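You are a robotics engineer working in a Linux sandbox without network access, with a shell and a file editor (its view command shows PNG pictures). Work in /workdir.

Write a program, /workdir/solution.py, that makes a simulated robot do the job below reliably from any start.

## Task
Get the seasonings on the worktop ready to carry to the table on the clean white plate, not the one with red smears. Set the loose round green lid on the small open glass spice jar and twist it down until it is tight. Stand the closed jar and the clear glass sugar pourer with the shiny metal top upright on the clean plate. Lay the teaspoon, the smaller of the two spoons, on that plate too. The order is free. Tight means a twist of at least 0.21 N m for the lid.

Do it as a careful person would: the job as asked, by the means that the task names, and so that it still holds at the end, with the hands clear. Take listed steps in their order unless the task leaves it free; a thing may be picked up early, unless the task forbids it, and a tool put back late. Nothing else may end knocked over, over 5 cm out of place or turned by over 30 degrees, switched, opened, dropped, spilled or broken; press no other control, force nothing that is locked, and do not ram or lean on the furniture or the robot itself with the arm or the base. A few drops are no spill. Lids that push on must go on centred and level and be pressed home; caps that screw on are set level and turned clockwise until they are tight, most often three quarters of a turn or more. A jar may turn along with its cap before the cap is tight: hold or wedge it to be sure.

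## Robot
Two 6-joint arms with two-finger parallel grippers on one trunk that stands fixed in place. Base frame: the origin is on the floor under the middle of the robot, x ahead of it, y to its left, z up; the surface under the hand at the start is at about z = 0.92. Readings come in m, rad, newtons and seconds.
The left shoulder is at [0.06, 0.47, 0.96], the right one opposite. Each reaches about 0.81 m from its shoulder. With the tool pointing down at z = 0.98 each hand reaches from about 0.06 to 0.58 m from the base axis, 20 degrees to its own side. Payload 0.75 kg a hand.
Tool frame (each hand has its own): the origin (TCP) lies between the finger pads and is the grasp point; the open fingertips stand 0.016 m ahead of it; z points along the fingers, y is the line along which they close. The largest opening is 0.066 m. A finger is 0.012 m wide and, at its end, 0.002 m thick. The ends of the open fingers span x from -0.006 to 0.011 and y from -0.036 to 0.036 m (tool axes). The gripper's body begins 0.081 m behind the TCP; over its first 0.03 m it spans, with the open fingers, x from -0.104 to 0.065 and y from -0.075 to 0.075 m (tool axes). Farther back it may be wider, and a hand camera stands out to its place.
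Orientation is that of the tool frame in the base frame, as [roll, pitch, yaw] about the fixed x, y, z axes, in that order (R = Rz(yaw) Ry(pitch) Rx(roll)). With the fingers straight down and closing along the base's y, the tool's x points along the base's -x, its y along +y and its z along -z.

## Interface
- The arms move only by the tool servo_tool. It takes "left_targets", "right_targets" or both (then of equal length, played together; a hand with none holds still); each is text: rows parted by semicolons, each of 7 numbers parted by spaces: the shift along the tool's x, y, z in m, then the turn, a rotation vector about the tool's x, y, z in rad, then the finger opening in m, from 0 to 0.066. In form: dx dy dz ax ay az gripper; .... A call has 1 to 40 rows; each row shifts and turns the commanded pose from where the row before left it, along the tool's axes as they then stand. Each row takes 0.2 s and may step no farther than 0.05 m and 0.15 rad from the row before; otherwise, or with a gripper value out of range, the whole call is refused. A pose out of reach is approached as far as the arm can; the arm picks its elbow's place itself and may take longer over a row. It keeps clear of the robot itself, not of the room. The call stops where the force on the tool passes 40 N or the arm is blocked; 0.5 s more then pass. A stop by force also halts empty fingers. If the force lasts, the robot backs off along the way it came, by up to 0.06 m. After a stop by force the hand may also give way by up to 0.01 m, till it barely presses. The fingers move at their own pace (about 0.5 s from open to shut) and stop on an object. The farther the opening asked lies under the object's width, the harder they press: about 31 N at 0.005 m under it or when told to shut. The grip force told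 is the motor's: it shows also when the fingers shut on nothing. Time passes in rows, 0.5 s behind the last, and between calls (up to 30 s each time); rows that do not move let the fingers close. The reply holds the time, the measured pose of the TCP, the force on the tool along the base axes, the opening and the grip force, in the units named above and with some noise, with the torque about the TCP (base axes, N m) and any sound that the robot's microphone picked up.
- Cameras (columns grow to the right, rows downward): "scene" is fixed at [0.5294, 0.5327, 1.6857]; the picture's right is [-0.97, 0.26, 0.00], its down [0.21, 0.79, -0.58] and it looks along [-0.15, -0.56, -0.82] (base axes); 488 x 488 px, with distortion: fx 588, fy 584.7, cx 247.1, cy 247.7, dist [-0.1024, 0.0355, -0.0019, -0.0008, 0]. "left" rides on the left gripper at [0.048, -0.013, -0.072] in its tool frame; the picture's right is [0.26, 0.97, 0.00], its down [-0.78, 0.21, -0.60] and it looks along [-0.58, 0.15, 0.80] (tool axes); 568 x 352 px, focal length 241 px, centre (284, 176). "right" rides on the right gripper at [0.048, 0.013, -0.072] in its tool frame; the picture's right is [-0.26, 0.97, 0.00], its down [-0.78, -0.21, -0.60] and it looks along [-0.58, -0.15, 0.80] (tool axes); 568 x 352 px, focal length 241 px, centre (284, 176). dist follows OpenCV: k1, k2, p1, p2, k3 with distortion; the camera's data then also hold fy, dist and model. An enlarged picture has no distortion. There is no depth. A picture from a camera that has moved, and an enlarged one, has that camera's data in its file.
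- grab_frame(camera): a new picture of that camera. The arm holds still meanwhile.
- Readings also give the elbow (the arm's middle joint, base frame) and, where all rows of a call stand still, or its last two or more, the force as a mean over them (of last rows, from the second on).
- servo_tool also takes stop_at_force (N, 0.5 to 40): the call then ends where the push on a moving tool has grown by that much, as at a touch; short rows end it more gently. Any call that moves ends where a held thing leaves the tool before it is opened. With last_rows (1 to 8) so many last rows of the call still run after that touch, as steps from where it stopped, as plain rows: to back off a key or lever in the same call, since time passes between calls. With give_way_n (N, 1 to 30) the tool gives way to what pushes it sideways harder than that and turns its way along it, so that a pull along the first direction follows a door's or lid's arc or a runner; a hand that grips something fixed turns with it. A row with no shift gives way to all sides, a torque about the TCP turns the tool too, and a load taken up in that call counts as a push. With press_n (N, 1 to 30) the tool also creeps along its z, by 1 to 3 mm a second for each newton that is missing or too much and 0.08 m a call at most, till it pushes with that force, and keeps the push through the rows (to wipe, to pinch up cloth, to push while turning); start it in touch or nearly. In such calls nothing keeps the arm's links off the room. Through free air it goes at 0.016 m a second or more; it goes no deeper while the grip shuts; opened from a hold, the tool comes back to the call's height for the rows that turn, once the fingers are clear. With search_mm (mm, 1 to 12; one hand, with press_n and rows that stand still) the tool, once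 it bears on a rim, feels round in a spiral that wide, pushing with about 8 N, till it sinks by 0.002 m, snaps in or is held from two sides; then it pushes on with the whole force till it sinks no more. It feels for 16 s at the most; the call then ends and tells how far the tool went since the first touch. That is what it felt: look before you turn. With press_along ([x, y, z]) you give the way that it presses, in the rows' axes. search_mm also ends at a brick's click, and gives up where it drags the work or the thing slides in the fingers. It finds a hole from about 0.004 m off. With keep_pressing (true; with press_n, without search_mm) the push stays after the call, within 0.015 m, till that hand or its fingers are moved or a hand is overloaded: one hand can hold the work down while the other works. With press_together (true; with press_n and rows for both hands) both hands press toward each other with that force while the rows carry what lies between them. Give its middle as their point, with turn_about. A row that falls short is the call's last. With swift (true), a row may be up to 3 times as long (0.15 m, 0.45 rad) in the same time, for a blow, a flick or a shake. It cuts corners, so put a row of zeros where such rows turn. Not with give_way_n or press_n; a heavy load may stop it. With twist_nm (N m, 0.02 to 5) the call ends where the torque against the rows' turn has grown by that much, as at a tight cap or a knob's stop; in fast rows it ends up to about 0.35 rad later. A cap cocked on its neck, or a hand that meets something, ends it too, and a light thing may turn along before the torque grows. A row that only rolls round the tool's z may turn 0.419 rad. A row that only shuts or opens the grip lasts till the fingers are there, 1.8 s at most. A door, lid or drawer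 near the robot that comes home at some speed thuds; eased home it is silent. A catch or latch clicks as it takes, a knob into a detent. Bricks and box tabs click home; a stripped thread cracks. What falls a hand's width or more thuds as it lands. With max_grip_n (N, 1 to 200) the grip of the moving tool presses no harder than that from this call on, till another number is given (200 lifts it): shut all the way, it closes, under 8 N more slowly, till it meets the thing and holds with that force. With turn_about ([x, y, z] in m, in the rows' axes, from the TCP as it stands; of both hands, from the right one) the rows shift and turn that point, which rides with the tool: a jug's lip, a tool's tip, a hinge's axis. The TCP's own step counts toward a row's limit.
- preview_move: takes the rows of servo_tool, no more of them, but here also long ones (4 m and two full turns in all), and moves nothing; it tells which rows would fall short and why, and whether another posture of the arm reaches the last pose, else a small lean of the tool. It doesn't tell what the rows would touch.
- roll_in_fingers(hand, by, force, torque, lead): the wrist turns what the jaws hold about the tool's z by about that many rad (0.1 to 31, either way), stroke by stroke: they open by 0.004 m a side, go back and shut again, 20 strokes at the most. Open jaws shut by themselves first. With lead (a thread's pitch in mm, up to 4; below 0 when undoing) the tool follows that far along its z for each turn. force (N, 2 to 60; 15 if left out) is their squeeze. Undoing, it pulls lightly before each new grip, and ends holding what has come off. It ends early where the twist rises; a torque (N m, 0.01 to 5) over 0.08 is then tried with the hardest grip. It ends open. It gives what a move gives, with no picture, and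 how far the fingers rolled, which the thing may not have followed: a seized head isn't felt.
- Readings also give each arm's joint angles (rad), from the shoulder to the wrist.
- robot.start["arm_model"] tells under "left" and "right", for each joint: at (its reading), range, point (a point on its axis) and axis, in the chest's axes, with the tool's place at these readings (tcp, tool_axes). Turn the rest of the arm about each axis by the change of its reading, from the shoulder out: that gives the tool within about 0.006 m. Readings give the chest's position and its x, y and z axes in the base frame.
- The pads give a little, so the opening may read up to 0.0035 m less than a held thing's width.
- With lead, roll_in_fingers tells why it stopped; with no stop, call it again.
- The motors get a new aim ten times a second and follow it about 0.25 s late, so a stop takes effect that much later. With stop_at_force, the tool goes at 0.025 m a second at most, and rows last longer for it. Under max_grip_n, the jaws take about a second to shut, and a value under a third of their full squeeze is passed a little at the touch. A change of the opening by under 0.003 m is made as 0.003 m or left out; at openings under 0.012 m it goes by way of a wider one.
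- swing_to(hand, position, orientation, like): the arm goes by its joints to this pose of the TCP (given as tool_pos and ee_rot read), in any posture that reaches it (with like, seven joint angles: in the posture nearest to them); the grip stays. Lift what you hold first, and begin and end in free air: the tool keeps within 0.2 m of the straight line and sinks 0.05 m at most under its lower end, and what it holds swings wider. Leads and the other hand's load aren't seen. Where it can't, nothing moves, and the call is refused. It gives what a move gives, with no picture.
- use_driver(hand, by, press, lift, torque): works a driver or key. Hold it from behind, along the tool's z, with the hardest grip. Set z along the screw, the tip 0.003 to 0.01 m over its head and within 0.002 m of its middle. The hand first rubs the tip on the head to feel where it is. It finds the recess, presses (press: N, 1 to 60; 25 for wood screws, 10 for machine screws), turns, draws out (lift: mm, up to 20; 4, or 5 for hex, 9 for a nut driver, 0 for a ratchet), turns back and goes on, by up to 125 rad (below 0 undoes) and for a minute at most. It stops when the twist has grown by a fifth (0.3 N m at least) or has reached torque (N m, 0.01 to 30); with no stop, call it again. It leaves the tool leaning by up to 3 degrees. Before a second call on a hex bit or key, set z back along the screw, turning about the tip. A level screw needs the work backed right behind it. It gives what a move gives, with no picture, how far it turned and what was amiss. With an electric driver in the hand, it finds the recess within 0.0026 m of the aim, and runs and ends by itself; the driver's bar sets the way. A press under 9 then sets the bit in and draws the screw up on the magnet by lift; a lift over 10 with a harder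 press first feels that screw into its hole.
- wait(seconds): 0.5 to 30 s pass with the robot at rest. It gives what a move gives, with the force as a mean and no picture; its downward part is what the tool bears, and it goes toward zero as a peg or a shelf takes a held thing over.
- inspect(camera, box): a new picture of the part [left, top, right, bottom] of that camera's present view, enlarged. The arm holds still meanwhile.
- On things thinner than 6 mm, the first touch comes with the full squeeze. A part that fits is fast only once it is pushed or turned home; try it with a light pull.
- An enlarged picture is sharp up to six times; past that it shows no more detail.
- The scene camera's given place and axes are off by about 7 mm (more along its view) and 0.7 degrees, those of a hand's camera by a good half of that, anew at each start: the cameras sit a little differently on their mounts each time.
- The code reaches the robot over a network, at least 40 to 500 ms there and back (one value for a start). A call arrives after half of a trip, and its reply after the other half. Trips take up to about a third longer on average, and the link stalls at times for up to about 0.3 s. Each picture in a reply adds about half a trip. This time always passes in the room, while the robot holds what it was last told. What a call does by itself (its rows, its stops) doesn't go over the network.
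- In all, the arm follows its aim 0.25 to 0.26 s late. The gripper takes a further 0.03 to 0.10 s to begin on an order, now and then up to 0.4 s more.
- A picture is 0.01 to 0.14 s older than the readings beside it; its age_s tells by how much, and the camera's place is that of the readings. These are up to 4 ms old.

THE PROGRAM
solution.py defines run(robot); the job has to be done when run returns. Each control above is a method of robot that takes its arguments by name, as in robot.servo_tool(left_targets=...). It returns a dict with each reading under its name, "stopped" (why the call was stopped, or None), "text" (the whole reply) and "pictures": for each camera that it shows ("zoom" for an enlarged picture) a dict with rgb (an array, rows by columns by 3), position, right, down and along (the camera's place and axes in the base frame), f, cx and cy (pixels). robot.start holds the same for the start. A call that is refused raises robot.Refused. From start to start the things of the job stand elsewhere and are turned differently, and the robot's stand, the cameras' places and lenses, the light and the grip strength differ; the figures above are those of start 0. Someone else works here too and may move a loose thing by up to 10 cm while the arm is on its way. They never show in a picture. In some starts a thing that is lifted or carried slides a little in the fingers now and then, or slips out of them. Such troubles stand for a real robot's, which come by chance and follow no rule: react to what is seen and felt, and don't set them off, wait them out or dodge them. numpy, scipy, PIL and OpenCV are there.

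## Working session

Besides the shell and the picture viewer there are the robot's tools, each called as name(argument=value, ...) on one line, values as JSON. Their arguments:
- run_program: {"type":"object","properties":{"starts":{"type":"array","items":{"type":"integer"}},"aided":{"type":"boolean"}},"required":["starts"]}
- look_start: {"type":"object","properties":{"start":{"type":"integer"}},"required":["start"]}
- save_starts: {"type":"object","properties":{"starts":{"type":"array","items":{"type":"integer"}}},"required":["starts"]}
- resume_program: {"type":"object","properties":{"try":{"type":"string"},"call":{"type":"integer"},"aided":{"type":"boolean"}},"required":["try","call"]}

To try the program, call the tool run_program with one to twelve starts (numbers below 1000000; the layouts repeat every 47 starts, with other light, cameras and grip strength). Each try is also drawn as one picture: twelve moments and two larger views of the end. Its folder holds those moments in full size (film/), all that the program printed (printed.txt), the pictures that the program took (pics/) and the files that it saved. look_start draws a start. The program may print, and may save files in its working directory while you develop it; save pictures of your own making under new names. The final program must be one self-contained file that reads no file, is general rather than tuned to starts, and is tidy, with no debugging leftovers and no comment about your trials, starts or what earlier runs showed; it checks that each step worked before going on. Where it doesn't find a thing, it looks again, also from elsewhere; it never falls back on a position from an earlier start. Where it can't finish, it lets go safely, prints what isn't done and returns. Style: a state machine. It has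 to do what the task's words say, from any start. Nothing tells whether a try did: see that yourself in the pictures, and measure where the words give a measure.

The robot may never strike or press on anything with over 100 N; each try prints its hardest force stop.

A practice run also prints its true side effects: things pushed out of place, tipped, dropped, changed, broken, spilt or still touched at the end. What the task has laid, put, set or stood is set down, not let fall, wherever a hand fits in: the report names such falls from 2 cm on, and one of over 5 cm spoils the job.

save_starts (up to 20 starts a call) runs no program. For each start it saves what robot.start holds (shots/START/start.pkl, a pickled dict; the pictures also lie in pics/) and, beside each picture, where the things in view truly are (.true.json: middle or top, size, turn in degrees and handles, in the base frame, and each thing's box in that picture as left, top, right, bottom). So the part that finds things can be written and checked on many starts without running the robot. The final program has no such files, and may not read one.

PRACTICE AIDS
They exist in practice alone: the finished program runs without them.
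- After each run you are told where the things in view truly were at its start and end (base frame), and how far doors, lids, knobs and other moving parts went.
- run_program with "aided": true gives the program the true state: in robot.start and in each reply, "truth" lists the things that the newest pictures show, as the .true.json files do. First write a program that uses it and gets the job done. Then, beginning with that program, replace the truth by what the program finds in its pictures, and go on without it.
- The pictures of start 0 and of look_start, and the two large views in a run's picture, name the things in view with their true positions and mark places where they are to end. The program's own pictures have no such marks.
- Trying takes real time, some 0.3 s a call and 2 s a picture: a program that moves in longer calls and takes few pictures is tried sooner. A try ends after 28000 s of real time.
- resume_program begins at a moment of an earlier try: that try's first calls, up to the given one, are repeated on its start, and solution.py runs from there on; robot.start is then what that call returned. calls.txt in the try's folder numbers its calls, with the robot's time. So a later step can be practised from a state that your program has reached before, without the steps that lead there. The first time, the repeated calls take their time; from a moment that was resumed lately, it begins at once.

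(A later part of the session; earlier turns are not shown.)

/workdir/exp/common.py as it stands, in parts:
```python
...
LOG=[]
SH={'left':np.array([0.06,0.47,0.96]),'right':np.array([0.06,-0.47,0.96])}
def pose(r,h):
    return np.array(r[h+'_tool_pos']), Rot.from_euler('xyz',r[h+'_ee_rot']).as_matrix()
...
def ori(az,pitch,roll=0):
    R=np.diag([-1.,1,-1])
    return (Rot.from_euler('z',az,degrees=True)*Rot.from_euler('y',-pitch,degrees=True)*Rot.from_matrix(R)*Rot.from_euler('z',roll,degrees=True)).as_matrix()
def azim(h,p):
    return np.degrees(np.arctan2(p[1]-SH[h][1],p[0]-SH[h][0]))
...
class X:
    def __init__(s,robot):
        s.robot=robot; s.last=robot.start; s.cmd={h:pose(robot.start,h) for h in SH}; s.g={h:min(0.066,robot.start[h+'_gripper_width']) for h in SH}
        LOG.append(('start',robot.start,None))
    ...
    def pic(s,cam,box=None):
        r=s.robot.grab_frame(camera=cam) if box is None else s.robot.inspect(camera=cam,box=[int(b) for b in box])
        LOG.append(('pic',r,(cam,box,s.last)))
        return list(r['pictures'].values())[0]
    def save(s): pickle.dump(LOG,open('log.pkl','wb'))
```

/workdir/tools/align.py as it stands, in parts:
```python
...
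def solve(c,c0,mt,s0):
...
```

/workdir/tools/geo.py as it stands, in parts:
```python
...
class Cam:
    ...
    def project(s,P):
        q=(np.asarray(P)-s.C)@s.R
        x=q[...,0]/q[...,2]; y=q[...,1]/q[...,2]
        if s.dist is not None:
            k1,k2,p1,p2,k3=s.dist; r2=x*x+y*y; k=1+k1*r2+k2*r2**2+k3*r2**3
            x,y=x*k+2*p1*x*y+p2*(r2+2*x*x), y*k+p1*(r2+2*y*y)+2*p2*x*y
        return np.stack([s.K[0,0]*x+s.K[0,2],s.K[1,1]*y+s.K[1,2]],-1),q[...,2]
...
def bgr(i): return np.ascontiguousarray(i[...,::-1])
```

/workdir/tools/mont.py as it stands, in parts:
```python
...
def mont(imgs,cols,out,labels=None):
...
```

```bash
cd /workdir; sed -e 's/ w 0.066.*//' -e 's/ T \[.*//' -e 's/go right//' runs/005_start14/printed.txt | head -50
```

```text
t 4.1  [ 0.37 -0.15  1.13] err mm [-2.1  0.7  3.2] deg [ 0.21 -0.11 -0.02] F [-16.7, -15.3, -15.6]
t 5.1  [ 0.37 -0.15  1.09] err mm [  3.2   4.3 -11.3] deg [-0.89  0.97  0.04] F [16.9, 18.2, 8.8]
t 6.3 wait err [  2.9   3.6 -12.5] [-0.89  0.97  0.04] F [15.8, 17.7, 10.5]
t 7.4 wait err [  2.8   3.5 -12.5] [-0.89  0.97  0.04] F [15.9, 17.4, 8.6]
t 9.1 wait err [  2.8   3.3 -12.3] [-0.89  0.97  0.04] F [14.3, 14.9, 7.6]
t 10.7 wait err [  2.7   3.2 -12.1] [-0.89  0.97  0.04] F [12.2, 14.2, 5.9]
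t 13.4 wait err [  2.6   2.9 -11.6] [-0.78  0.97  0.04] F [10.9, 11.9, 4.9]
t 16.1 wait err [  2.5   2.8 -11.2] [-0.78  0.97 -0.08] F [10.0, 10.8, 3.7]
t 20.7 wait err [  2.6   2.4 -10.3] [-0.72  0.86 -0.09] F [8.0, 9.5, 2.7]
t 25.4 wait err [ 2.4  2.3 -9.8] [-0.61  0.8  -0.09] F [7.7, 7.0, 3.3]
t 26.8  [ 0.372 -0.15   1.09 ] err mm [ 1.4  1.8 -8.8] deg [-0.49  0.69  0.03] F [-5.9, -5.8, -9.1]
t 28.3  [ 0.374 -0.15   1.09 ] err mm [ 0.6  1.4 -5.5] deg [-0.21  0.52 -0.03] F [-9.1, -7.5, -9.4]
t 29.7  [ 0.376 -0.15   1.09 ] err mm [ 0.5  0.6 -2.6] deg [ 0.03  0.23 -0.09] F [-11.2, -10.3, -10.9]
t 31.2  [ 0.378 -0.15   1.09 ] err mm [ 0.1 -1.  -0.8] deg [ 0.15  0.11 -0.09] F [-11.5, -9.5, -9.3]
t 32.6  [ 0.38 -0.15  1.09] err mm [-0.7 -1.6  1.4] deg [ 0.26 -0.11 -0.09] F [-10.5, -10.2, -7.4]
t 34.1  [ 0.378 -0.15   1.09 ] err mm [ 1.4 -1.5  1.4] deg [ 0.26 -0.11 -0.09] F [-5.0, -5.7, -3.8]
t 35.5  [ 0.376 -0.15   1.09 ] err mm [ 2.5 -1.   0.4] deg [0.21 0.   0.15] F [7.0, 7.2, 8.4]
t 37.0  [ 0.374 -0.15   1.09 ] err mm [ 3.  -0.6 -2.9] deg [-0.09  0.4   0.09] F [10.2, 10.5, 8.3]
t 38.5  [ 0.372 -0.15   1.09 ] err mm [ 2.3  0.6 -5.2] deg [-0.32  0.63  0.09] F [13.5, 12.4, 9.2]
t 39.9  [ 0.37 -0.15  1.09] err mm [ 3.1  1.  -7.3] deg [-0.61  0.8   0.1 ] F [15.0, 14.1, 8.6]
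t 41.4  [ 0.37  -0.148  1.09 ] err mm [ 1.7  0.5 -7.5] deg [-0.55  0.8   0.21] F [2.7, 2.3, -1.3]
t 42.8  [ 0.37  -0.146  1.09 ] err mm [ 1.5 -0.7 -5.6] deg [-0.32  0.57  0.21] F [-5.7, -7.5, -8.9]
t 44.3  [ 0.37  -0.144  1.09 ] err mm [ 1.  -1.1 -2.9] deg [-0.02  0.29  0.21] F [-8.9, -10.0, -10.0]
t 45.7  [ 0.37  -0.142  1.09 ] err mm [ 0.7 -2.  -1.3] deg [0.09 0.11 0.21] F [-9.7, -11.5, -10.9]
t 47.2  [ 0.37 -0.14  1.09] err mm [-0.1 -2.5  0.6] deg [ 0.26 -0.11  0.21] F [-12.2, -13.6, -10.2]
t 48.6  [ 0.37  -0.142  1.09 ] err mm [-0.1 -0.4  0.6] deg [ 0.44 -0.11  0.21] F [-1.4, -0.6, 0.6]
t 50.1  [ 0.37  -0.144  1.09 ] err mm [0.4 0.9 0.5] deg [ 0.32 -0.11  0.09] F [0.7, 1.7, 1.2]
t 51.5  [ 0.37  -0.146  1.09 ] err mm [ 1.3  1.2 -1.5] deg [0.09 0.17 0.02] F [8.9, 9.8, 8.2]
t 53.0  [ 0.37  -0.148  1.09 ] err mm [ 0.9  2.  -4.5] deg [-0.21  0.52  0.03] F [10.1, 12.5, 8.9]
t 54.5  [ 0.37 -0.15  1.09] err mm [ 1.6  2.3 -7.2] deg [-0.49  0.8   0.03] F [12.2, 13.2, 8.4]
t 55.9  [ 0.37  -0.15   1.092] err mm [ 1.3  1.9 -8.8] deg [-0.61  0.92  0.03] F [-2.3, -2.2, -7.8]
t 57.4  [ 0.37  -0.15   1.094] err mm [ 1.   1.6 -8.9] deg [-0.61  0.8   0.03] F [-4.5, -3.9, -9.3]
t 58.8  [ 0.37  -0.15   1.096] err mm [ 0.7  1.1 -7.5] deg [-0.49  0.8   0.03] F [-5.7, -5.1, -9.2]
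t 60.3  [ 0.37  -0.15   1.098] err mm [ 0.8  1.  -6.6] deg [-0.44  0.57  0.03] F [-6.9, -5.8, -9.2]
t 61.7  [ 0.37 -0.15  1.1 ] err mm [ 0.5  0.9 -5.9] deg [-0.32  0.52  0.04] F [-7.1, -6.7, -9.9]
t 63.2  [ 0.37  -0.15   1.098] err mm [ 0.6  0.9 -3.7] deg [-0.21  0.52  0.03] F [5.5, 5.4, 3.9]
t 64.6  [ 0.37  -0.15   1.096] err mm [ 1.2  1.  -3.2] deg [-0.21  0.52  0.03] F [10.5, 12.2, 8.9]
t 66.1  [ 0.37  -0.15   1.094] err mm [ 1.4  1.1 -4.2] deg [-0.32  0.63  0.04] F [11.6, 12.6, 8.4]
t 67.5  [ 0.37  -0.15   1.092] err mm [ 1.7  1.1 -6.4] deg [-0.38  0.69 -0.03] F [13.3, 13.8, 9.3]
t 69.0  [ 0.37 -0.15  1.09] err mm [ 1.7  1.2 -7.1] deg [-0.49  0.8   0.03] F [9.4, 10.8, 5.8]
slow up
t 71.9  [ 0.37 -0.15  1.11] err mm [-0.6 -1.2  0.1] deg [0.32 0.   0.03] F [-12.9, -11.8, -12.3]
t 74.5 wait err [-0.4 -1.2  0.6] [0.32 0.   0.03] F [-10.2, -9.7, -9.9]
slow down
t 77.4  [ 0.37 -0.15  1.09] err mm [ 1.7  1.2 -5.5] deg [-0.38  0.69  0.04] F [12.2, 13.9, 9.0]
t 80.0 wait err [ 1.5  1.  -5.8] [-0.38  0.69  0.04] F [11.1, 11.6, 7.1]
dither
t 82.2  [ 0.37 -0.15  1.09] err mm [  4.7   2.2 -10.1] deg [-0.78  1.09  0.1 ] F [16.9, 16.7, 9.5]
t 86.1 dither err [ 0.9  1.1 -4.7] [-0.21  0.52 -0.03] F [5.7, 6.4, 2.4]
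t 88.2  [ 0.37 -0.15  1.09] err mm [  4.2   1.6 -10.2] deg [-0.78  1.09  0.1 ] F [17.3, 16.9, 9.7]
```

```bash
cd /workdir; cat > tools/kin.py <<'E'
import numpy as np
from scipy.spatial.transform import Rotation as Rot
J=[0,1,3,4,5,6]
def rot(a,t):
    K=np.array([[0,-a[2],a[1]],[a[2],0,-a[0]],[-a[1],a[0],0]])
    return np.eye(3)+np.sin(t)*K+(1-np.cos(t))*K@K
class Kin:
    def __init__(s,start,h):
        m=start['arm_model'][h]; c=np.array(start['chest position'])
        s.at=np.array(m['at'])[J]; s.pt=np.array(m['point'])[J]+c; s.ax=np.array(m['axis'])[J]; s.ax/=np.linalg.norm(s.ax,axis=1)[:,None]
        s.tcp=np.array(m['tcp'])+c; u,_,v=np.linalg.svd(np.array(m['tool_axes']).T); s.R=u@v; s.rng=np.array(m['range'])[J]
    def fk(s,q):
        R=np.eye(3); t=np.zeros(3); P=[];A=[]
        for i in range(6):
            P.append(R@s.pt[i]+t); A.append(R@s.ax[i])
            r=rot(s.ax[i],q[i]-s.at[i]); t=t+R@(s.pt[i]-r@s.pt[i]); R=R@r
        return R@s.tcp+t,R@s.R,np.array(P),np.array(A)
    def ik(s,p,R,q):
        q=np.array(q,float)
        for i in range(30):
            a,b,P,A=s.fk(q); e=np.r_[p-a,Rot.from_matrix(R@b.T).as_rotvec()]
            Jm=np.vstack([np.cross(A,a-P).T,A.T]); q+=np.linalg.solve(Jm.T@Jm+1e-6*np.eye(6),Jm.T@e)
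            if abs(e).max()<1e-7: break
        return q
E
cat > /tmp/a.py <<'E'
import sys,pickle; sys.path.insert(0,'/workdir/tools')
from kin import *
np.set_printoptions(suppress=True,linewidth=200)
L=pickle.load(open('/workdir/runs/005_start14/log.pkl','rb'))
K=Kin(L[0][1],'right'); pq=None
for t,r,e in L[2:40]:
    h,p,R=e; q=np.array(r['right_joint angles'])[J]
    pm=np.array(r['right_tool_pos']); Rm=Rot.from_euler('xyz',r['right_ee_rot']).as_matrix()
    qm=K.ik(pm,Rm,q); qc=K.ik(p,R,q)
    if pq is None: pq=(qc,qm)
    print(r['clock'],'dcmd',np.round((qc-pq[0])*1e3,0)[:5],'dmeas',np.round((qm-pq[1])*1e3,0)[:5],'err',np.round((qm-qc)*1e3,0),'fk',np.round((K.fk(q)[0]-pm)*1e3,1))
    pq=(qc,qm)
E
python3 /tmp/a.py
```

```text
4.1 dcmd [0. 0. 0. 0. 0.] dmeas [0. 0. 0. 0. 0.] err [ 4. -2. -8.  1.  6.  5.] fk [0.4 0.2 0.1]
5.1 dcmd [   0.  -60.  233.   -0. -173.] dmeas [  -3.  -25.  229.    0. -178.] err [  1.  33. -12.   1.   2.   0.] fk [-0.1  0.3 -0.5]
26.8 dcmd [-3.  6. -9. -0.  3.] dmeas [ -5. -12.  11.   1.  -7.] err [-1. 14.  8.  3. -8. -1.] fk [-0.1  0.1  0.1]
28.3 dcmd [-3.  6. -9. -0.  3.] dmeas [ -3.   0. -12.   1.   6.] err [-1.  9.  5.  4. -5.  1.] fk [ 0.5 -0.3  0. ]
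29.7 dcmd [-3.  6. -9. -0.  3.] dmeas [ -4.   0. -11.  -1.   4.] err [-1.  3.  4.  3. -5.  1.] fk [-0.2 -0.1  0.1]
31.2 dcmd [ -3.   6. -10.  -0.   3.] dmeas [-5. -1. -5. -0.  3.] err [-3. -4.  9.  3. -5. -1.] fk [ 0.2 -0.4  0.3]
32.6 dcmd [ -3.   6. -10.  -0.   3.] dmeas [-2.  0. -8. -1.  4.] err [ -2. -10.  11.   2.  -5.  -0.] fk [ 0.5 -0.2  0.2]
34.1 dcmd [ 3. -6. 10.  0. -3.] dmeas [ 0.  1. -1.  0.  0.] err [-5. -3. -0.  2. -2. -3.] fk [ 0.4 -0.3  0.2]
35.5 dcmd [ 3. -6. 10.  0. -3.] dmeas [ 2. -0.  4.  1. -2.] err [-7.  3. -6.  3.  0. -9.] fk [ 0.1 -0.1  0.3]
37.0 dcmd [ 3. -6.  9.  0. -3.] dmeas [ 2.  1. 10.  1. -2.] err [-7. 10. -5.  4.  1. -8.] fk [ 0.3 -0.5  0.4]
38.5 dcmd [ 3. -6.  9.  0. -3.] dmeas [ 6. -2. 11.  0. -3.] err [-4. 14. -4.  4.  1. -5.] fk [ 0.4  0.1 -0.3]
39.9 dcmd [ 3. -6.  9.  0. -3.] dmeas [ 3.  1.  6. -1. -1.] err [-5. 21. -7.  3.  3. -6.] fk [ 0.4 -0.2 -0.2]
41.4 dcmd [  3.   6. -10.   0.   3.] dmeas [ 4. -0.  1.  1. -2.] err [-3. 14.  4.  3. -2. -6.] fk [-0.1 -0.4 -0.1]
42.8 dcmd [  3.   6. -10.   0.   3.] dmeas [ 2. -1. -5. -0.  0.] err [-5.  7.  9.  3. -5. -8.] fk [-0.  -0.1 -0.6]
44.3 dcmd [  3.   6. -10.   0.   3.] dmeas [ 3. -0. -9.  0.  2.] err [-5. -0. 10.  3. -6. -8.] fk [ 0.7 -0.1 -0.1]
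45.7 dcmd [  3.   6. -10.   0.   3.] dmeas [ 3.  1. -7. -1.  3.] err [-5. -5. 13.  3. -7. -8.] fk [ 0.2 -0.1 -0.2]
47.2 dcmd [  3.   7. -10.   0.   4.] dmeas [ 4. -0. -6. -1.  2.] err [ -4. -12.  17.   2.  -9.  -8.] fk [ 0.1  0.  -0. ]
48.6 dcmd [-3. -7. 10. -0. -4.] dmeas [-1. -2.  2.  2. -3.] err [-2. -7.  9.  4. -9. -5.] fk [ 0.1 -0.1 -0. ]
50.1 dcmd [-3. -6. 10. -0. -3.] dmeas [-1.  0. -0. -1.  1.] err [-0. -0. -1.  2. -4. -1.] fk [ 0.3  0.1 -0.4]
51.5 dcmd [-3. -6. 10. -0. -3.] dmeas [-4.  1.  5.  1.  0.] err [-2.  7. -6.  3. -0. -1.] fk [ 0.  -0.2  0. ]
53.0 dcmd [-3. -6. 10. -0. -3.] dmeas [-2. -1. 12.  1. -3.] err [-0. 12. -4.  4.  0.  0.] fk [0.4 0.3 0.1]
54.5 dcmd [-3. -6. 10. -0. -3.] dmeas [-4.  0.  9.  0. -2.] err [-1. 19. -5.  4.  1. -0.] fk [ 0.  -0.2 -0.4]
55.9 dcmd [  0.   2. -10.   0.   8.] dmeas [-0.  1. -2.  0.  5.] err [-1. 18.  3.  4. -2. -1.] fk [ 0.2  0.  -0.8]
57.4 dcmd [  0.   2. -10.   0.   8.] dmeas [ 1. -1. -4. -1.  4.] err [-0. 14.  8.  3. -6. -0.] fk [ 0.2  0.  -0.7]
58.8 dcmd [  0.   2. -10.   0.   8.] dmeas [ -1.  -0. -11.   1.  10.] err [-1. 12.  8.  4. -4. -1.] fk [ 0.8 -0.5  0. ]
60.3 dcmd [  0.   2. -10.   0.   8.] dmeas [  1.  -0. -10.  -2.   6.] err [-1.  9.  8.  2. -5. -1.] fk [ 0.6 -0.5  0.1]
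61.7 dcmd [  0.   2. -10.   0.   8.] dmeas [ 0. -0. -9.  1.  7.] err [-1.  7. 10.  3. -6. -1.] fk [ 0.7 -0.5 -0. ]
63.2 dcmd [-0. -2. 10. -0. -8.] dmeas [-1. -1.  0.  1. -1.] err [-1.  8. -0.  4.  1. -1.] fk [ 0.6 -0.5 -0.2]
64.6 dcmd [-0. -2. 10. -0. -8.] dmeas [-1.  1.  4. -0. -5.] err [-2. 11. -6.  4.  4. -2.] fk [ 0.6 -0.1 -0.2]
66.1 dcmd [-0. -2. 10. -0. -8.] dmeas [-0.  0. 10.  0. -7.] err [-2. 14. -7.  4.  5. -2.] fk [ 0.3 -0.2 -0.4]
67.5 dcmd [-0. -2. 10. -0. -8.] dmeas [ -0.  -2.  17.   0. -14.] err [-3. 14.  1.  4. -2. -1.] fk [ 0.  -0.2  0. ]
69.0 dcmd [-0. -2. 10. -0. -8.] dmeas [ 0.  0.  9.  0. -6.] err [-3. 16. -0.  4.  0. -2.] fk [ 0.3 -0.  -0.2]
71.9 dcmd [   0.   24. -105.    0.   82.] dmeas [ -0.  -2. -91.  -0.  73.] err [ -3. -10.  14.   4.  -9.  -2.] fk [ 0.5 -0.5 -0.1]
77.4 dcmd [ -0. -24. 105.  -0. -82.] dmeas [  0.   1.  87.   0. -71.] err [-3. 15. -4.  4.  2. -2.] fk [ 0.7 -0.2  0.3]
81.2 dcmd [ -46.  161. -364.   -0.  203.] dmeas [ -45.  134. -352.    1.  198.] err [ -2. -12.   7.   5.  -4.   2.] fk [-0.   0.2  0.2]
82.2 dcmd [  46. -161.  364.    0. -203.] dmeas [  42. -117.  342.   -0. -194.] err [ -6.  32. -14.   4.   5.  -7.] fk [ 0.1  0.5 -0.6]
87.2 dcmd [ -46.  161. -364.   -0.  203.] dmeas [ -44.  103. -316.    0.  182.] err [ -4. -26.  34.   5. -16.  -0.] fk [-0.1  0.2 -0.7]
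88.2 dcmd [  46. -161.  364.    0. -203.] dmeas [  44. -107.  322.   -0. -184.] err [-6. 28. -8.  4.  3. -7.] fk [ 0.6 -0.2 -0.5]
```

```bash
cd /workdir; cat > /tmp/a.py <<'E'
import sys,pickle; sys.path.insert(0,'/workdir/tools')
from kin import *
np.set_printoptions(suppress=True,linewidth=200)
def go(f,h,sl):
    L=pickle.load(open(f,'rb'))
    K=Kin(L[0][1],h); D=[];T=[]
    for t,r,e in L[sl]:
        if t!='go' or e[0]!=h: continue
        if 'out of reach' in r['text']: break
        h,p,R=e; q=np.array(r[h+'_joint angles'])[J]
        pm=np.array(r[h+'_tool_pos']); Rm=Rot.from_euler('xyz',r[h+'_ee_rot']).as_matrix()
        qm=K.ik(pm,Rm,q); qc=K.ik(p,R,q)
        a,b,P,A=K.fk(qm); Jm=np.vstack([np.cross(A,a-P).T,A.T])
        D.append(qm-qc); T.append(Jm.T@np.r_[r[h+'_contact_force'],r[h+'_torque']])
    D=np.array(D);T=np.array(T)
    for j in range(6):
        c=np.polyfit(T[:,j],D[:,j],1); print(j,'1/slope %.1f off %.4f'%(1/c[0],c[1]),'res',np.round(np.std(np.polyval(c,T[:,j])-D[:,j]),4),'of',np.round(D[:,j].std(),4),'max tau',abs(T[:,j]).max().round(2))
    return D,T
D,T=go('/workdir/runs/005_start14/log.pkl','right',slice(2,40))
print(np.round(np.c_[D[:,1]*1e3,T[:,1],D[:,2]*1e3,T[:,2]],1).T)
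go('/workdir/runs/004_start0/log.pkl','right',slice(0,40));
E
python3 /tmp/a.py
```

```text
0 1/slope 192.9 off -0.0030 res 0.0018 of 0.0023 max tau 0.62
1 1/slope -322.0 off 0.0093 res 0.011 of 0.0124 max tau 3.09
2 1/slope 585.0 off 0.0022 res 0.0057 of 0.0092 max tau 5.96
3 1/slope 1755.9 off 0.0033 res 0.0009 of 0.0009 max tau 0.32
4 1/slope -811.2 off -0.0025 res 0.0033 of 0.0048 max tau 4.64
5 1/slope 15.3 off -0.0043 res 0.0022 of 0.0033 max tau 0.1
[[ -2.2  32.8  14.3   8.7   2.9  -4.  -10.   -3.    2.8   9.9  14.1  20.7  14.1   6.5  -0.   -5.4 -12.   -7.1  -0.2   7.1  12.4  19.1  17.8  14.4  11.8   9.5   6.9   8.5  11.3  13.7  13.8  16.1
   -9.6  15.  -11.9  31.8 -25.5  28.3]
 [  2.7  -0.7   2.8   2.4   2.6   2.    1.2   0.6  -2.2  -1.5  -1.5  -1.    1.1   2.5   2.5   2.6   1.8  -0.5  -0.4  -1.8  -1.7  -1.2   2.7   3.1   2.8   2.6   2.7  -0.4  -1.5  -1.2  -1.4  -0.6
    2.5  -1.4   2.7  -1.1   2.9  -1.2]
 [ -8.  -11.6   8.1   5.5   4.4   9.   10.6  -0.1  -5.7  -5.2  -3.8  -6.7   4.    9.1  10.   12.8  16.5   8.9  -1.4  -5.8  -3.6  -4.5   2.9   8.4   7.6   8.2   9.7  -0.3  -6.3  -6.5   0.8  -0.2
   14.5  -4.2   7.5 -14.2  33.7  -8.4]
 [  5.9  -5.8   3.5   4.    4.9   4.4   3.9   2.   -3.5  -4.   -4.9  -5.   -0.1   3.5   4.4   4.8   5.   -0.   -0.7  -3.9  -4.4  -4.6   2.3   3.2   3.3   3.5   3.7  -1.8  -4.3  -4.3  -5.   -3.5
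    5.1  -4.8   5.7  -5.8   5.9  -6. ]]
0 1/slope 1688.1 off -0.0161 res 0.0124 of 0.0124 max tau 0.43
1 1/slope -1014.8 off -0.0093 res 0.0105 of 0.0106 max tau 3.47
2 1/slope 385.6 off 0.0008 res 0.0009 of 0.0089 max tau 6.63
3 1/slope 368.1 off 0.0132 res 0.0046 of 0.0046 max tau 0.27
4 1/slope -410.5 off 0.0072 res 0.0022 of 0.0051 max tau 5.02
5 1/slope -10.9 off -0.0139 res 0.0089 of 0.0103 max tau 0.08
```

```bash
cd /workdir
cat > /tmp/a.py <<'E'
import sys; sys.path.insert(0,'/workdir/tools')
from geo import *; from mont import mont
out=[]
for h in ('left','right'):
  for s in (0,3,7,12):
    d=pickle.load(open(f'/workdir/shots/{s}/start.pkl','rb')); c=Cam(d['pictures'][h])
    p=np.array(d[h+'_tool_pos']); R=Rot.from_euler('xyz',d[h+'_ee_rot']).as_matrix()
    if s==0: print(h,(c.C-p)@R, R.T@c.R)
    im=bgr((255*(c.rgb/255.)**0.6).astype(np.uint8))[80:230,160:410]; im=cv2.resize(im,None,fx=3,fy=3,interpolation=cv2.INTER_CUBIC)
    for x in (-0.006,0.006):
        for y in (-0.033,0.033):
            for z in (0.016,0):
                uv,_=c.project(p+R@[x,y,z]); cv2.circle(im,tuple(np.round((uv-[160,80]+0.5)*3).astype(int)),2,(0,0,255) if z else (255,0,0),-1)
    out.append(im)
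mont(out,2,'/workdir/view/a.png')
E
python3 /tmp/a.py
```

```text
left [ 0.04893965 -0.01246897 -0.07221894] [[ 0.25731084 -0.7744949  -0.57788302]
 [ 0.96632432  0.20802768  0.15146551]
 [ 0.0029064  -0.59739613  0.80194103]]
right [ 0.04873901  0.01301303 -0.0721991 ] [[-0.25599858 -0.77545105 -0.57718315]
 [ 0.96667597 -0.20442022 -0.15411019]
 [ 0.00151701 -0.59740107  0.80194118]]
```

View /workdir/view/a.png

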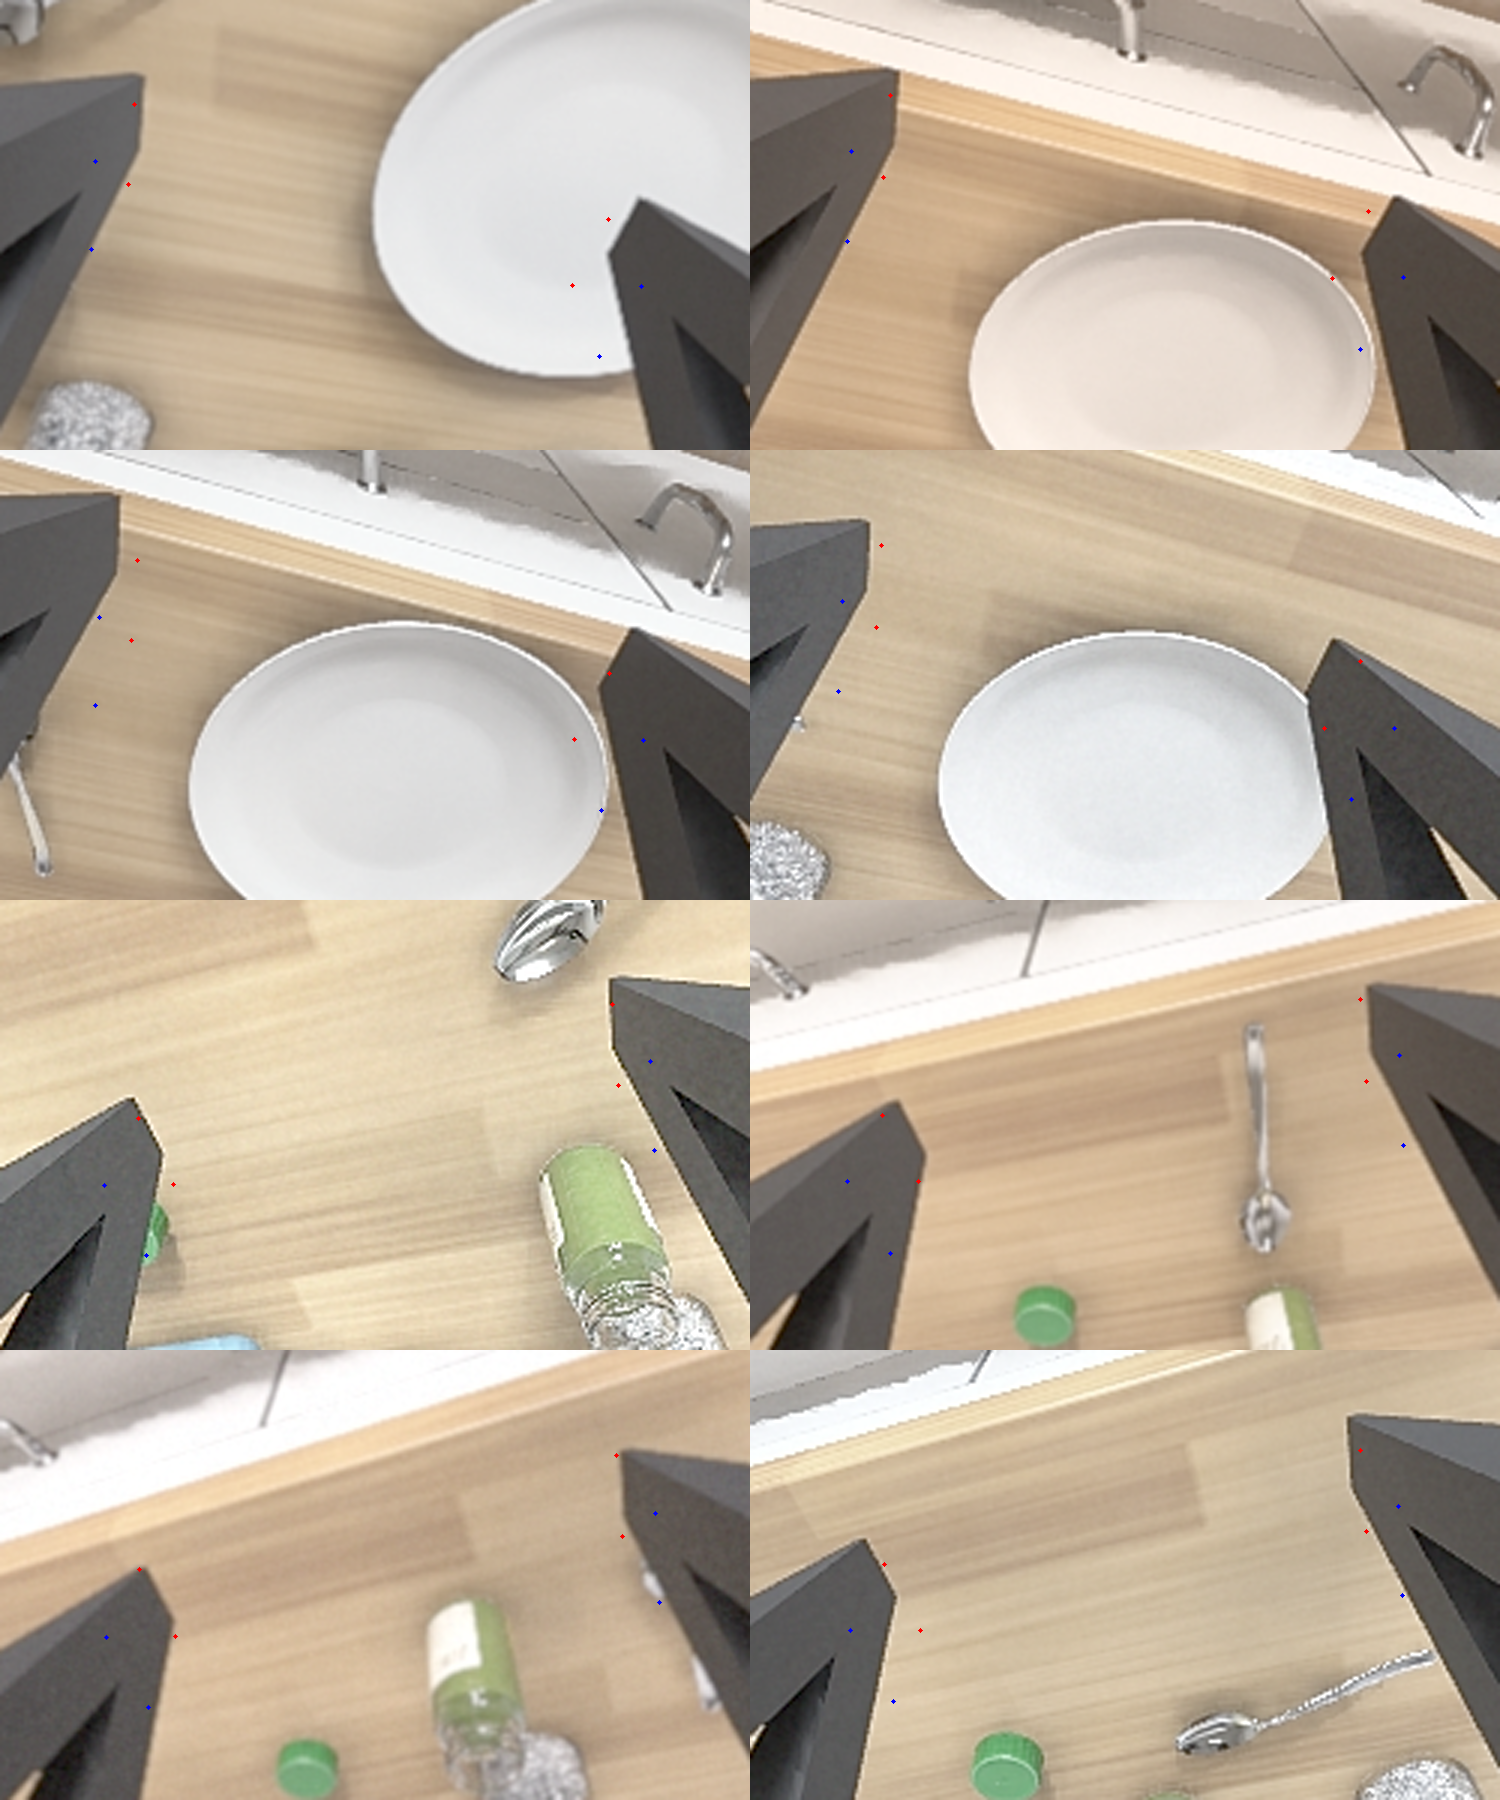

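```bash
cd /workdir; cat > /tmp/a.py <<'E'
import sys; sys.path.insert(0,'/workdir/tools')
from geo import *; from mont import mont
from scipy.optimize import least_squares
np.set_printoptions(suppress=True,linewidth=200,precision=4)
# approximate corners in pixels for left cam: far end of the top edge, A, B, far end of the low edge
init={'left':[[(150,112),(207,105),(206,130),(165,212)],[(420,175),(373,146),(363,165),(378,225)]],
      'right':[[(160,176),(204,146),(214,166),(200,225)],[(420,114),(364,106),(364,129),(408,212)]]}
def samp(g,p): return cv2.remap(g,p[...,0].astype(np.float32),p[...,1].astype(np.float32),cv2.INTER_LINEAR)
res={}; outs=[]
for h in init:
  for s in range(40):
    d=pickle.load(open(f'/workdir/shots/{s}/start.pkl','rb')); c=Cam(d['pictures'][h])
    g=c.rgb.astype(np.float32).max(2); gl=np.minimum(g,110)
    p=np.array(d[h+'_tool_pos']); R=Rot.from_euler('xyz',d[h+'_ee_rot']).as_matrix()
    cs=[]
    for fi,poly in enumerate(init[h]):
        poly=np.array(poly,float); sg=1 if fi==0 else -1
        def edges(poly):
            E=[]
            for a,b in zip(poly[:-1],poly[1:]):
                t=np.linspace(0.15,0.85,14)[:,None]; u=(b-a)/np.linalg.norm(b-a); E.append((a+t*(b-a),sg*np.array([u[1],-u[0]])))
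            return E
        E=edges(poly); S=np.stack(np.meshgrid(np.arange(-22,23),np.arange(-22,23)),-1).reshape(-1,1,2)
        sc=sum((samp(gl,P+2.5*n+S)-samp(gl,P-2.5*n+S)).sum(1) for P,n in E)
        poly=poly+S[sc.argmax(),0]
        for it in range(3):
            Ls=[]
            for P,n in edges(poly):
                t=np.arange(-4,4.01,0.25); pr=samp(g,P[:,None]+t[None,:,None]*n)
                gr=np.gradient(pr,axis=1); gr=np.maximum(gr,0)**3
                o=(gr*t).sum(1)/(gr.sum(1)+1e-9); Q=(P+o[:,None]*n).astype(np.float32)
                vx,vy,x0,y0=cv2.fitLine(Q,cv2.DIST_WELSCH,0.5,0.01,0.01).ravel(); Ls.append(np.array([vy,-vx,-(vy*x0-vx*y0)]))
            X=lambda a,b:np.cross(a,b)[:2]/np.cross(a,b)[2]
            pj=lambda L,q:q-(L[:2]@q+L[2])*L[:2]
            poly=np.array([pj(Ls[0],poly[0]),X(Ls[0],Ls[1]),X(Ls[1],Ls[2]),pj(Ls[2],poly[3])])
        cs.append(poly)
    res[h,s]=(np.array(cs),(c.C-p)@R,R.T@c.R,d[h+'_gripper_width'])
pickle.dump(res,open('/tmp/fing.pkl','wb'))
for h in init:
    A=np.array([res[h,s][0] for s in range(40)]); C=np.mean([res[h,s][1] for s in range(40)],0); R=np.mean([res[h,s][2] for s in range(40)],0)
    print(h,'cam',C,np.std([res[h,s][1] for s in range(40)],0),'\n',R, np.std([res[h,s][2] for s in range(40)],0).max())
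    print('std',A.std(0).reshape(2,-1)); print('ridge len',np.round(np.linalg.norm(A[:,0,1]-A[:,0,2],axis=1),1))
    M=A.mean(0)
    for fi in (0,1):
        v=np.c_[(M[fi]-[284,176])/241.3,np.ones(4)]@R.T; y=0.033*(2*fi-1)
        print(M[fi].round(1).tolist(),'\n',C+v*((y-C[1])/v[:,1])[:,None])
E
python3 /tmp/a.py
```

```text
left cam [ 0.0484 -0.0128 -0.072 ] [0.001  0.0007 0.0007] 
 [[ 0.2561 -0.7758 -0.5766]
 [ 0.9666  0.2056  0.1528]
 [ 0.     -0.5965  0.8026]] 0.0010659997491934182
std [[ 9.281  10.6     9.6832  8.098   8.9808  7.1174 10.2907  9.2902]
 [ 7.1134  5.7197  7.1053  6.2637  6.3848  5.0596  7.388   5.6466]]
ridge len [25.8 22.6 28.1 26.1 26.3 20.5 23.  26.  23.9 26.9 25.8 27.  22.6 24.  23.1 30.4 23.2 25.  23.6 26.9 26.9 27.6 22.9 24.1 25.3 20.9 25.  23.2 25.7 26.6 26.2 26.1 26.  28.6 22.2 23.8 24.4 28.1 27.7
 22. ]
[[142.9, 108.4], [201.2, 103.3], [200.1, 128.4], [157.0, 209.2]] 
 [[ 0.0265 -0.033  -0.0303]
 [ 0.0122 -0.033   0.0104]
 [ 0.0021 -0.033   0.011 ]
 [-0.0021 -0.033  -0.0276]]
[[411.5, 172.7], [364.9, 144.4], [354.0, 164.9], [366.1, 225.2]] 
 [[ 0.0185  0.033  -0.0159]
 [ 0.0087  0.033   0.0176]
 [-0.0021  0.033   0.0176]
 [-0.0083  0.033  -0.0125]]
right cam [ 0.0484  0.0128 -0.072 ] [0.0004 0.0004 0.0001] 
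 [[-0.2557 -0.7758 -0.5768]
 [ 0.9667 -0.2052 -0.1526]
 [ 0.     -0.5966  0.8025]] 0.001033399669784632
std [[8.3601 6.4351 8.0442 5.2965 7.3907 5.0586 8.4094 5.6402]
 [7.8937 8.5012 7.9687 6.4618 7.5013 5.7994 9.0206 7.5685]]
ridge len [22.3 22.8 21.3 21.5 22.4 21.9 22.2 21.4 20.4 22.  21.4 23.6 22.7 23.4 22.7 22.3 20.9 23.1 21.8 25.2 21.2 21.9 22.1 20.9 23.4 22.7 23.9 22.6 24.  24.8 21.4 22.  22.  20.7 23.7 25.  22.7 21.9 21.6
 23.2]
[[155.3, 170.0], [201.0, 144.9], [211.6, 164.7], [199.6, 223.6]] 
 [[ 0.0193 -0.033  -0.0155]
 [ 0.0096 -0.033   0.0158]
 [-0.0006 -0.033   0.0158]
 [-0.0068 -0.033  -0.0129]]
[[418.5, 110.1], [361.4, 104.6], [362.9, 129.2], [405.6, 210.6]] 
 [[ 0.0252  0.033  -0.0278]
 [ 0.0086  0.033   0.0188]
 [-0.0024  0.033   0.0194]
 [-0.0058  0.033  -0.0244]]
```

```bash
cd /workdir
cat > exp/kin2.py <<'E'
SGN={'left':np.array([-1,1,1,-1,1,-1.]),'right':np.ones(6)}
def Rz(a): c,s=np.cos(a),np.sin(a); return np.array([[c,-s,0],[s,c,0],[0,0,1.]])
def Ry(a): c,s=np.cos(a),np.sin(a); return np.array([[c,0,s],[0,1,0],[-s,0,c]])
L1,L2,L3,A1=0.30594,0.3,0.1997,0.1974
def fk(h,q):
    W=Rz(q[0]); F=W@Ry(q[1]+q[2]); R=F@Rz(q[3])@Ry(q[4])@Rz(q[5])
    return SH[h]+L1*(W@Ry(q[1]+A1))[:,2]+L2*F[:,2]+L3*R[:,2],R
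def ik(h,p,R,near=None):
    w=p-L3*R[:,2]-SH[h]; D=np.linalg.norm(w)
    c=(D*D-L1*L1-L2*L2)/(2*L1*L2)
    if abs(c)>1: return None
    e=np.arccos(c); q0=np.arctan2(w[1],w[0]); u=np.arctan2(np.hypot(w[0],w[1]),w[2])-np.arctan2(L2*np.sin(e),L1+L2*c)
    q1=u-A1; q2=e+A1; M=(Rz(q0)@Ry(q1+q2)).T@R
    s=1 if M[0,2]>=0 else -1
    return np.array([q0,q1,q2,np.arctan2(s*M[1,2],s*M[0,2]),s*np.arccos(np.clip(M[2,2],-1,1)),np.arctan2(s*M[2,1],-s*M[2,0])])
def okq(q): return q is not None and q[2]>0.35 and q[4]<2.14 and abs(q[5])<2.95
def jgo(x,h,p,R,g=None,hold=2):
    p=np.array(p,float); q1=ik(h,p,R)
    if not okq(q1): print('skip',h,p,q1); return None
    if g is None: g=x.g[h]
    x.g[h]=g
    q0=ik(h,*x.cmd[h]); n=int(max(1,np.ceil(max(abs(q1-q0).max()/0.09,np.linalg.norm(p-x.cmd[h][0])/0.03,np.linalg.norm(Rot.from_matrix(R@x.cmd[h][1].T).as_rotvec())/0.11))))
    rows=[]; a,A=x.cmd[h]
    for k in range(1,n+1):
        b,B=fk(h,q0+(q1-q0)*k/n)
        rows.append(' '.join('%.6f'%v for v in [*(A.T@(b-a)),*Rot.from_matrix(A.T@B).as_rotvec(),g])); a,A=b,B
    rows+=['0 0 0 0 0 0 %.4f'%g]*hold
    for k in range(0,len(rows),40): r=x.robot.servo_tool(**{h+'_targets':'; '.join(rows[k:k+40])})
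    x.cmd[h]=(p,R); x.last=r; LOG.append(('go',r,(h,p,R)))
    qm=ik(h,*pose(r,h))
    ex=[l for l in r['text'].split('\n') if not any(l.startswith(k) for k in ['left','right','clock','chest'])or 'reach' in l]
    print('t %.1f'%r['clock'],h,np.round(p,3),'dir',np.round(q1-q0,2),'lag',np.round((q1-qm)*1e3),ex)
    return r
E
cat > exp/e4.py <<'E'
def run(robot):
    np.set_printoptions(suppress=True,linewidth=200)
    x=X(robot)
    for h,sg in (('left',1),('right',-1)):
        P=np.array([0.22,0.45*sg,1.17]); r=jgo(x,h,P,ori(0,10))
    for h,sg in (('right',-1),('left',1)):
        L=[((0.30,0.36,1.22),0,0,0),((0.30,0.20,1.2),0,5,0),((0.33,0.04,1.2),None,20,-45),((0.36,-0.04,1.2),None,35,-20),((0.40,0.1,1.2),None,25,30),((0.42,0.3,1.2),None,15,60),
           ((0.38,0.25,1.13),None,0,120),((0.38,0.25,1.13),None,0,60),((0.38,0.25,1.13),None,0,0),((0.38,0.25,1.13),None,0,-60),((0.38,0.25,1.13),None,0,-120),((0.36,0.12,1.11),None,0,0),
           ((0.40,0.1,1.12),None,30,0),((0.45,0.0,1.12),None,45,0),((0.48,-0.05,1.12),None,55,0),((0.33,0.2,1.1),None,55,0),((0.33,0.2,1.1),None,40,0),((0.33,0.25,1.0),None,45,0),((0.33,0.25,1.03),None,0,0),((0.33,0.25,1.0),None,0,40),((0.30,0.3,1.1),None,-10,0)]
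        for p,az,pt,ro in L:
            p=np.array(p)*[1,sg,1]
            if az is None: az=azim(h,p)
            if jgo(x,h,p,ori(az,pt,ro*sg)): x.pic(h)
        jgo(x,h,[0.22,0.45*sg,1.17],ori(0,10))
    x.save()
E
cat exp/common.py exp/kin2.py exp/e4.py > solution.py; python3 - <<'E'
exec(open('/workdir/solution.py').read())
import pickle
for s in (0,4):
  d=pickle.load(open(f'/workdir/shots/{s}/start.pkl','rb'))
  for h in SH:
    print(ik(h,*pose(d,h))*SGN[h],d[h+'_joint angles'])
E
```

```text
[ 1.04259376  0.20234304  1.04988674 -0.00216777  1.90275519  1.04027688] [1.042, 0.204, 0.0, 1.047, -0.002, 1.904, 1.04]
[ 1.06503215e+00  4.93441169e-01  5.94867862e-01 -8.82192618e-04
  2.06497107e+00  1.06299912e+00] [1.065, 0.497, 0.0, 0.588, 0.002, 2.068, 1.063]
[ 1.22237714e-03 -3.95063967e-02  1.36877650e+00 -1.61532756e-03
  1.82232668e+00  2.41285997e-03] [0.002, -0.037, 0.0, 1.367, -0.002, 1.824, 0.002]
[ 0.86568386  0.07725891  1.21453739 -0.00264662  1.85892746  0.86333354] [0.866, 0.079, 0.0, 1.211, -0.003, 1.861, 0.862]
```

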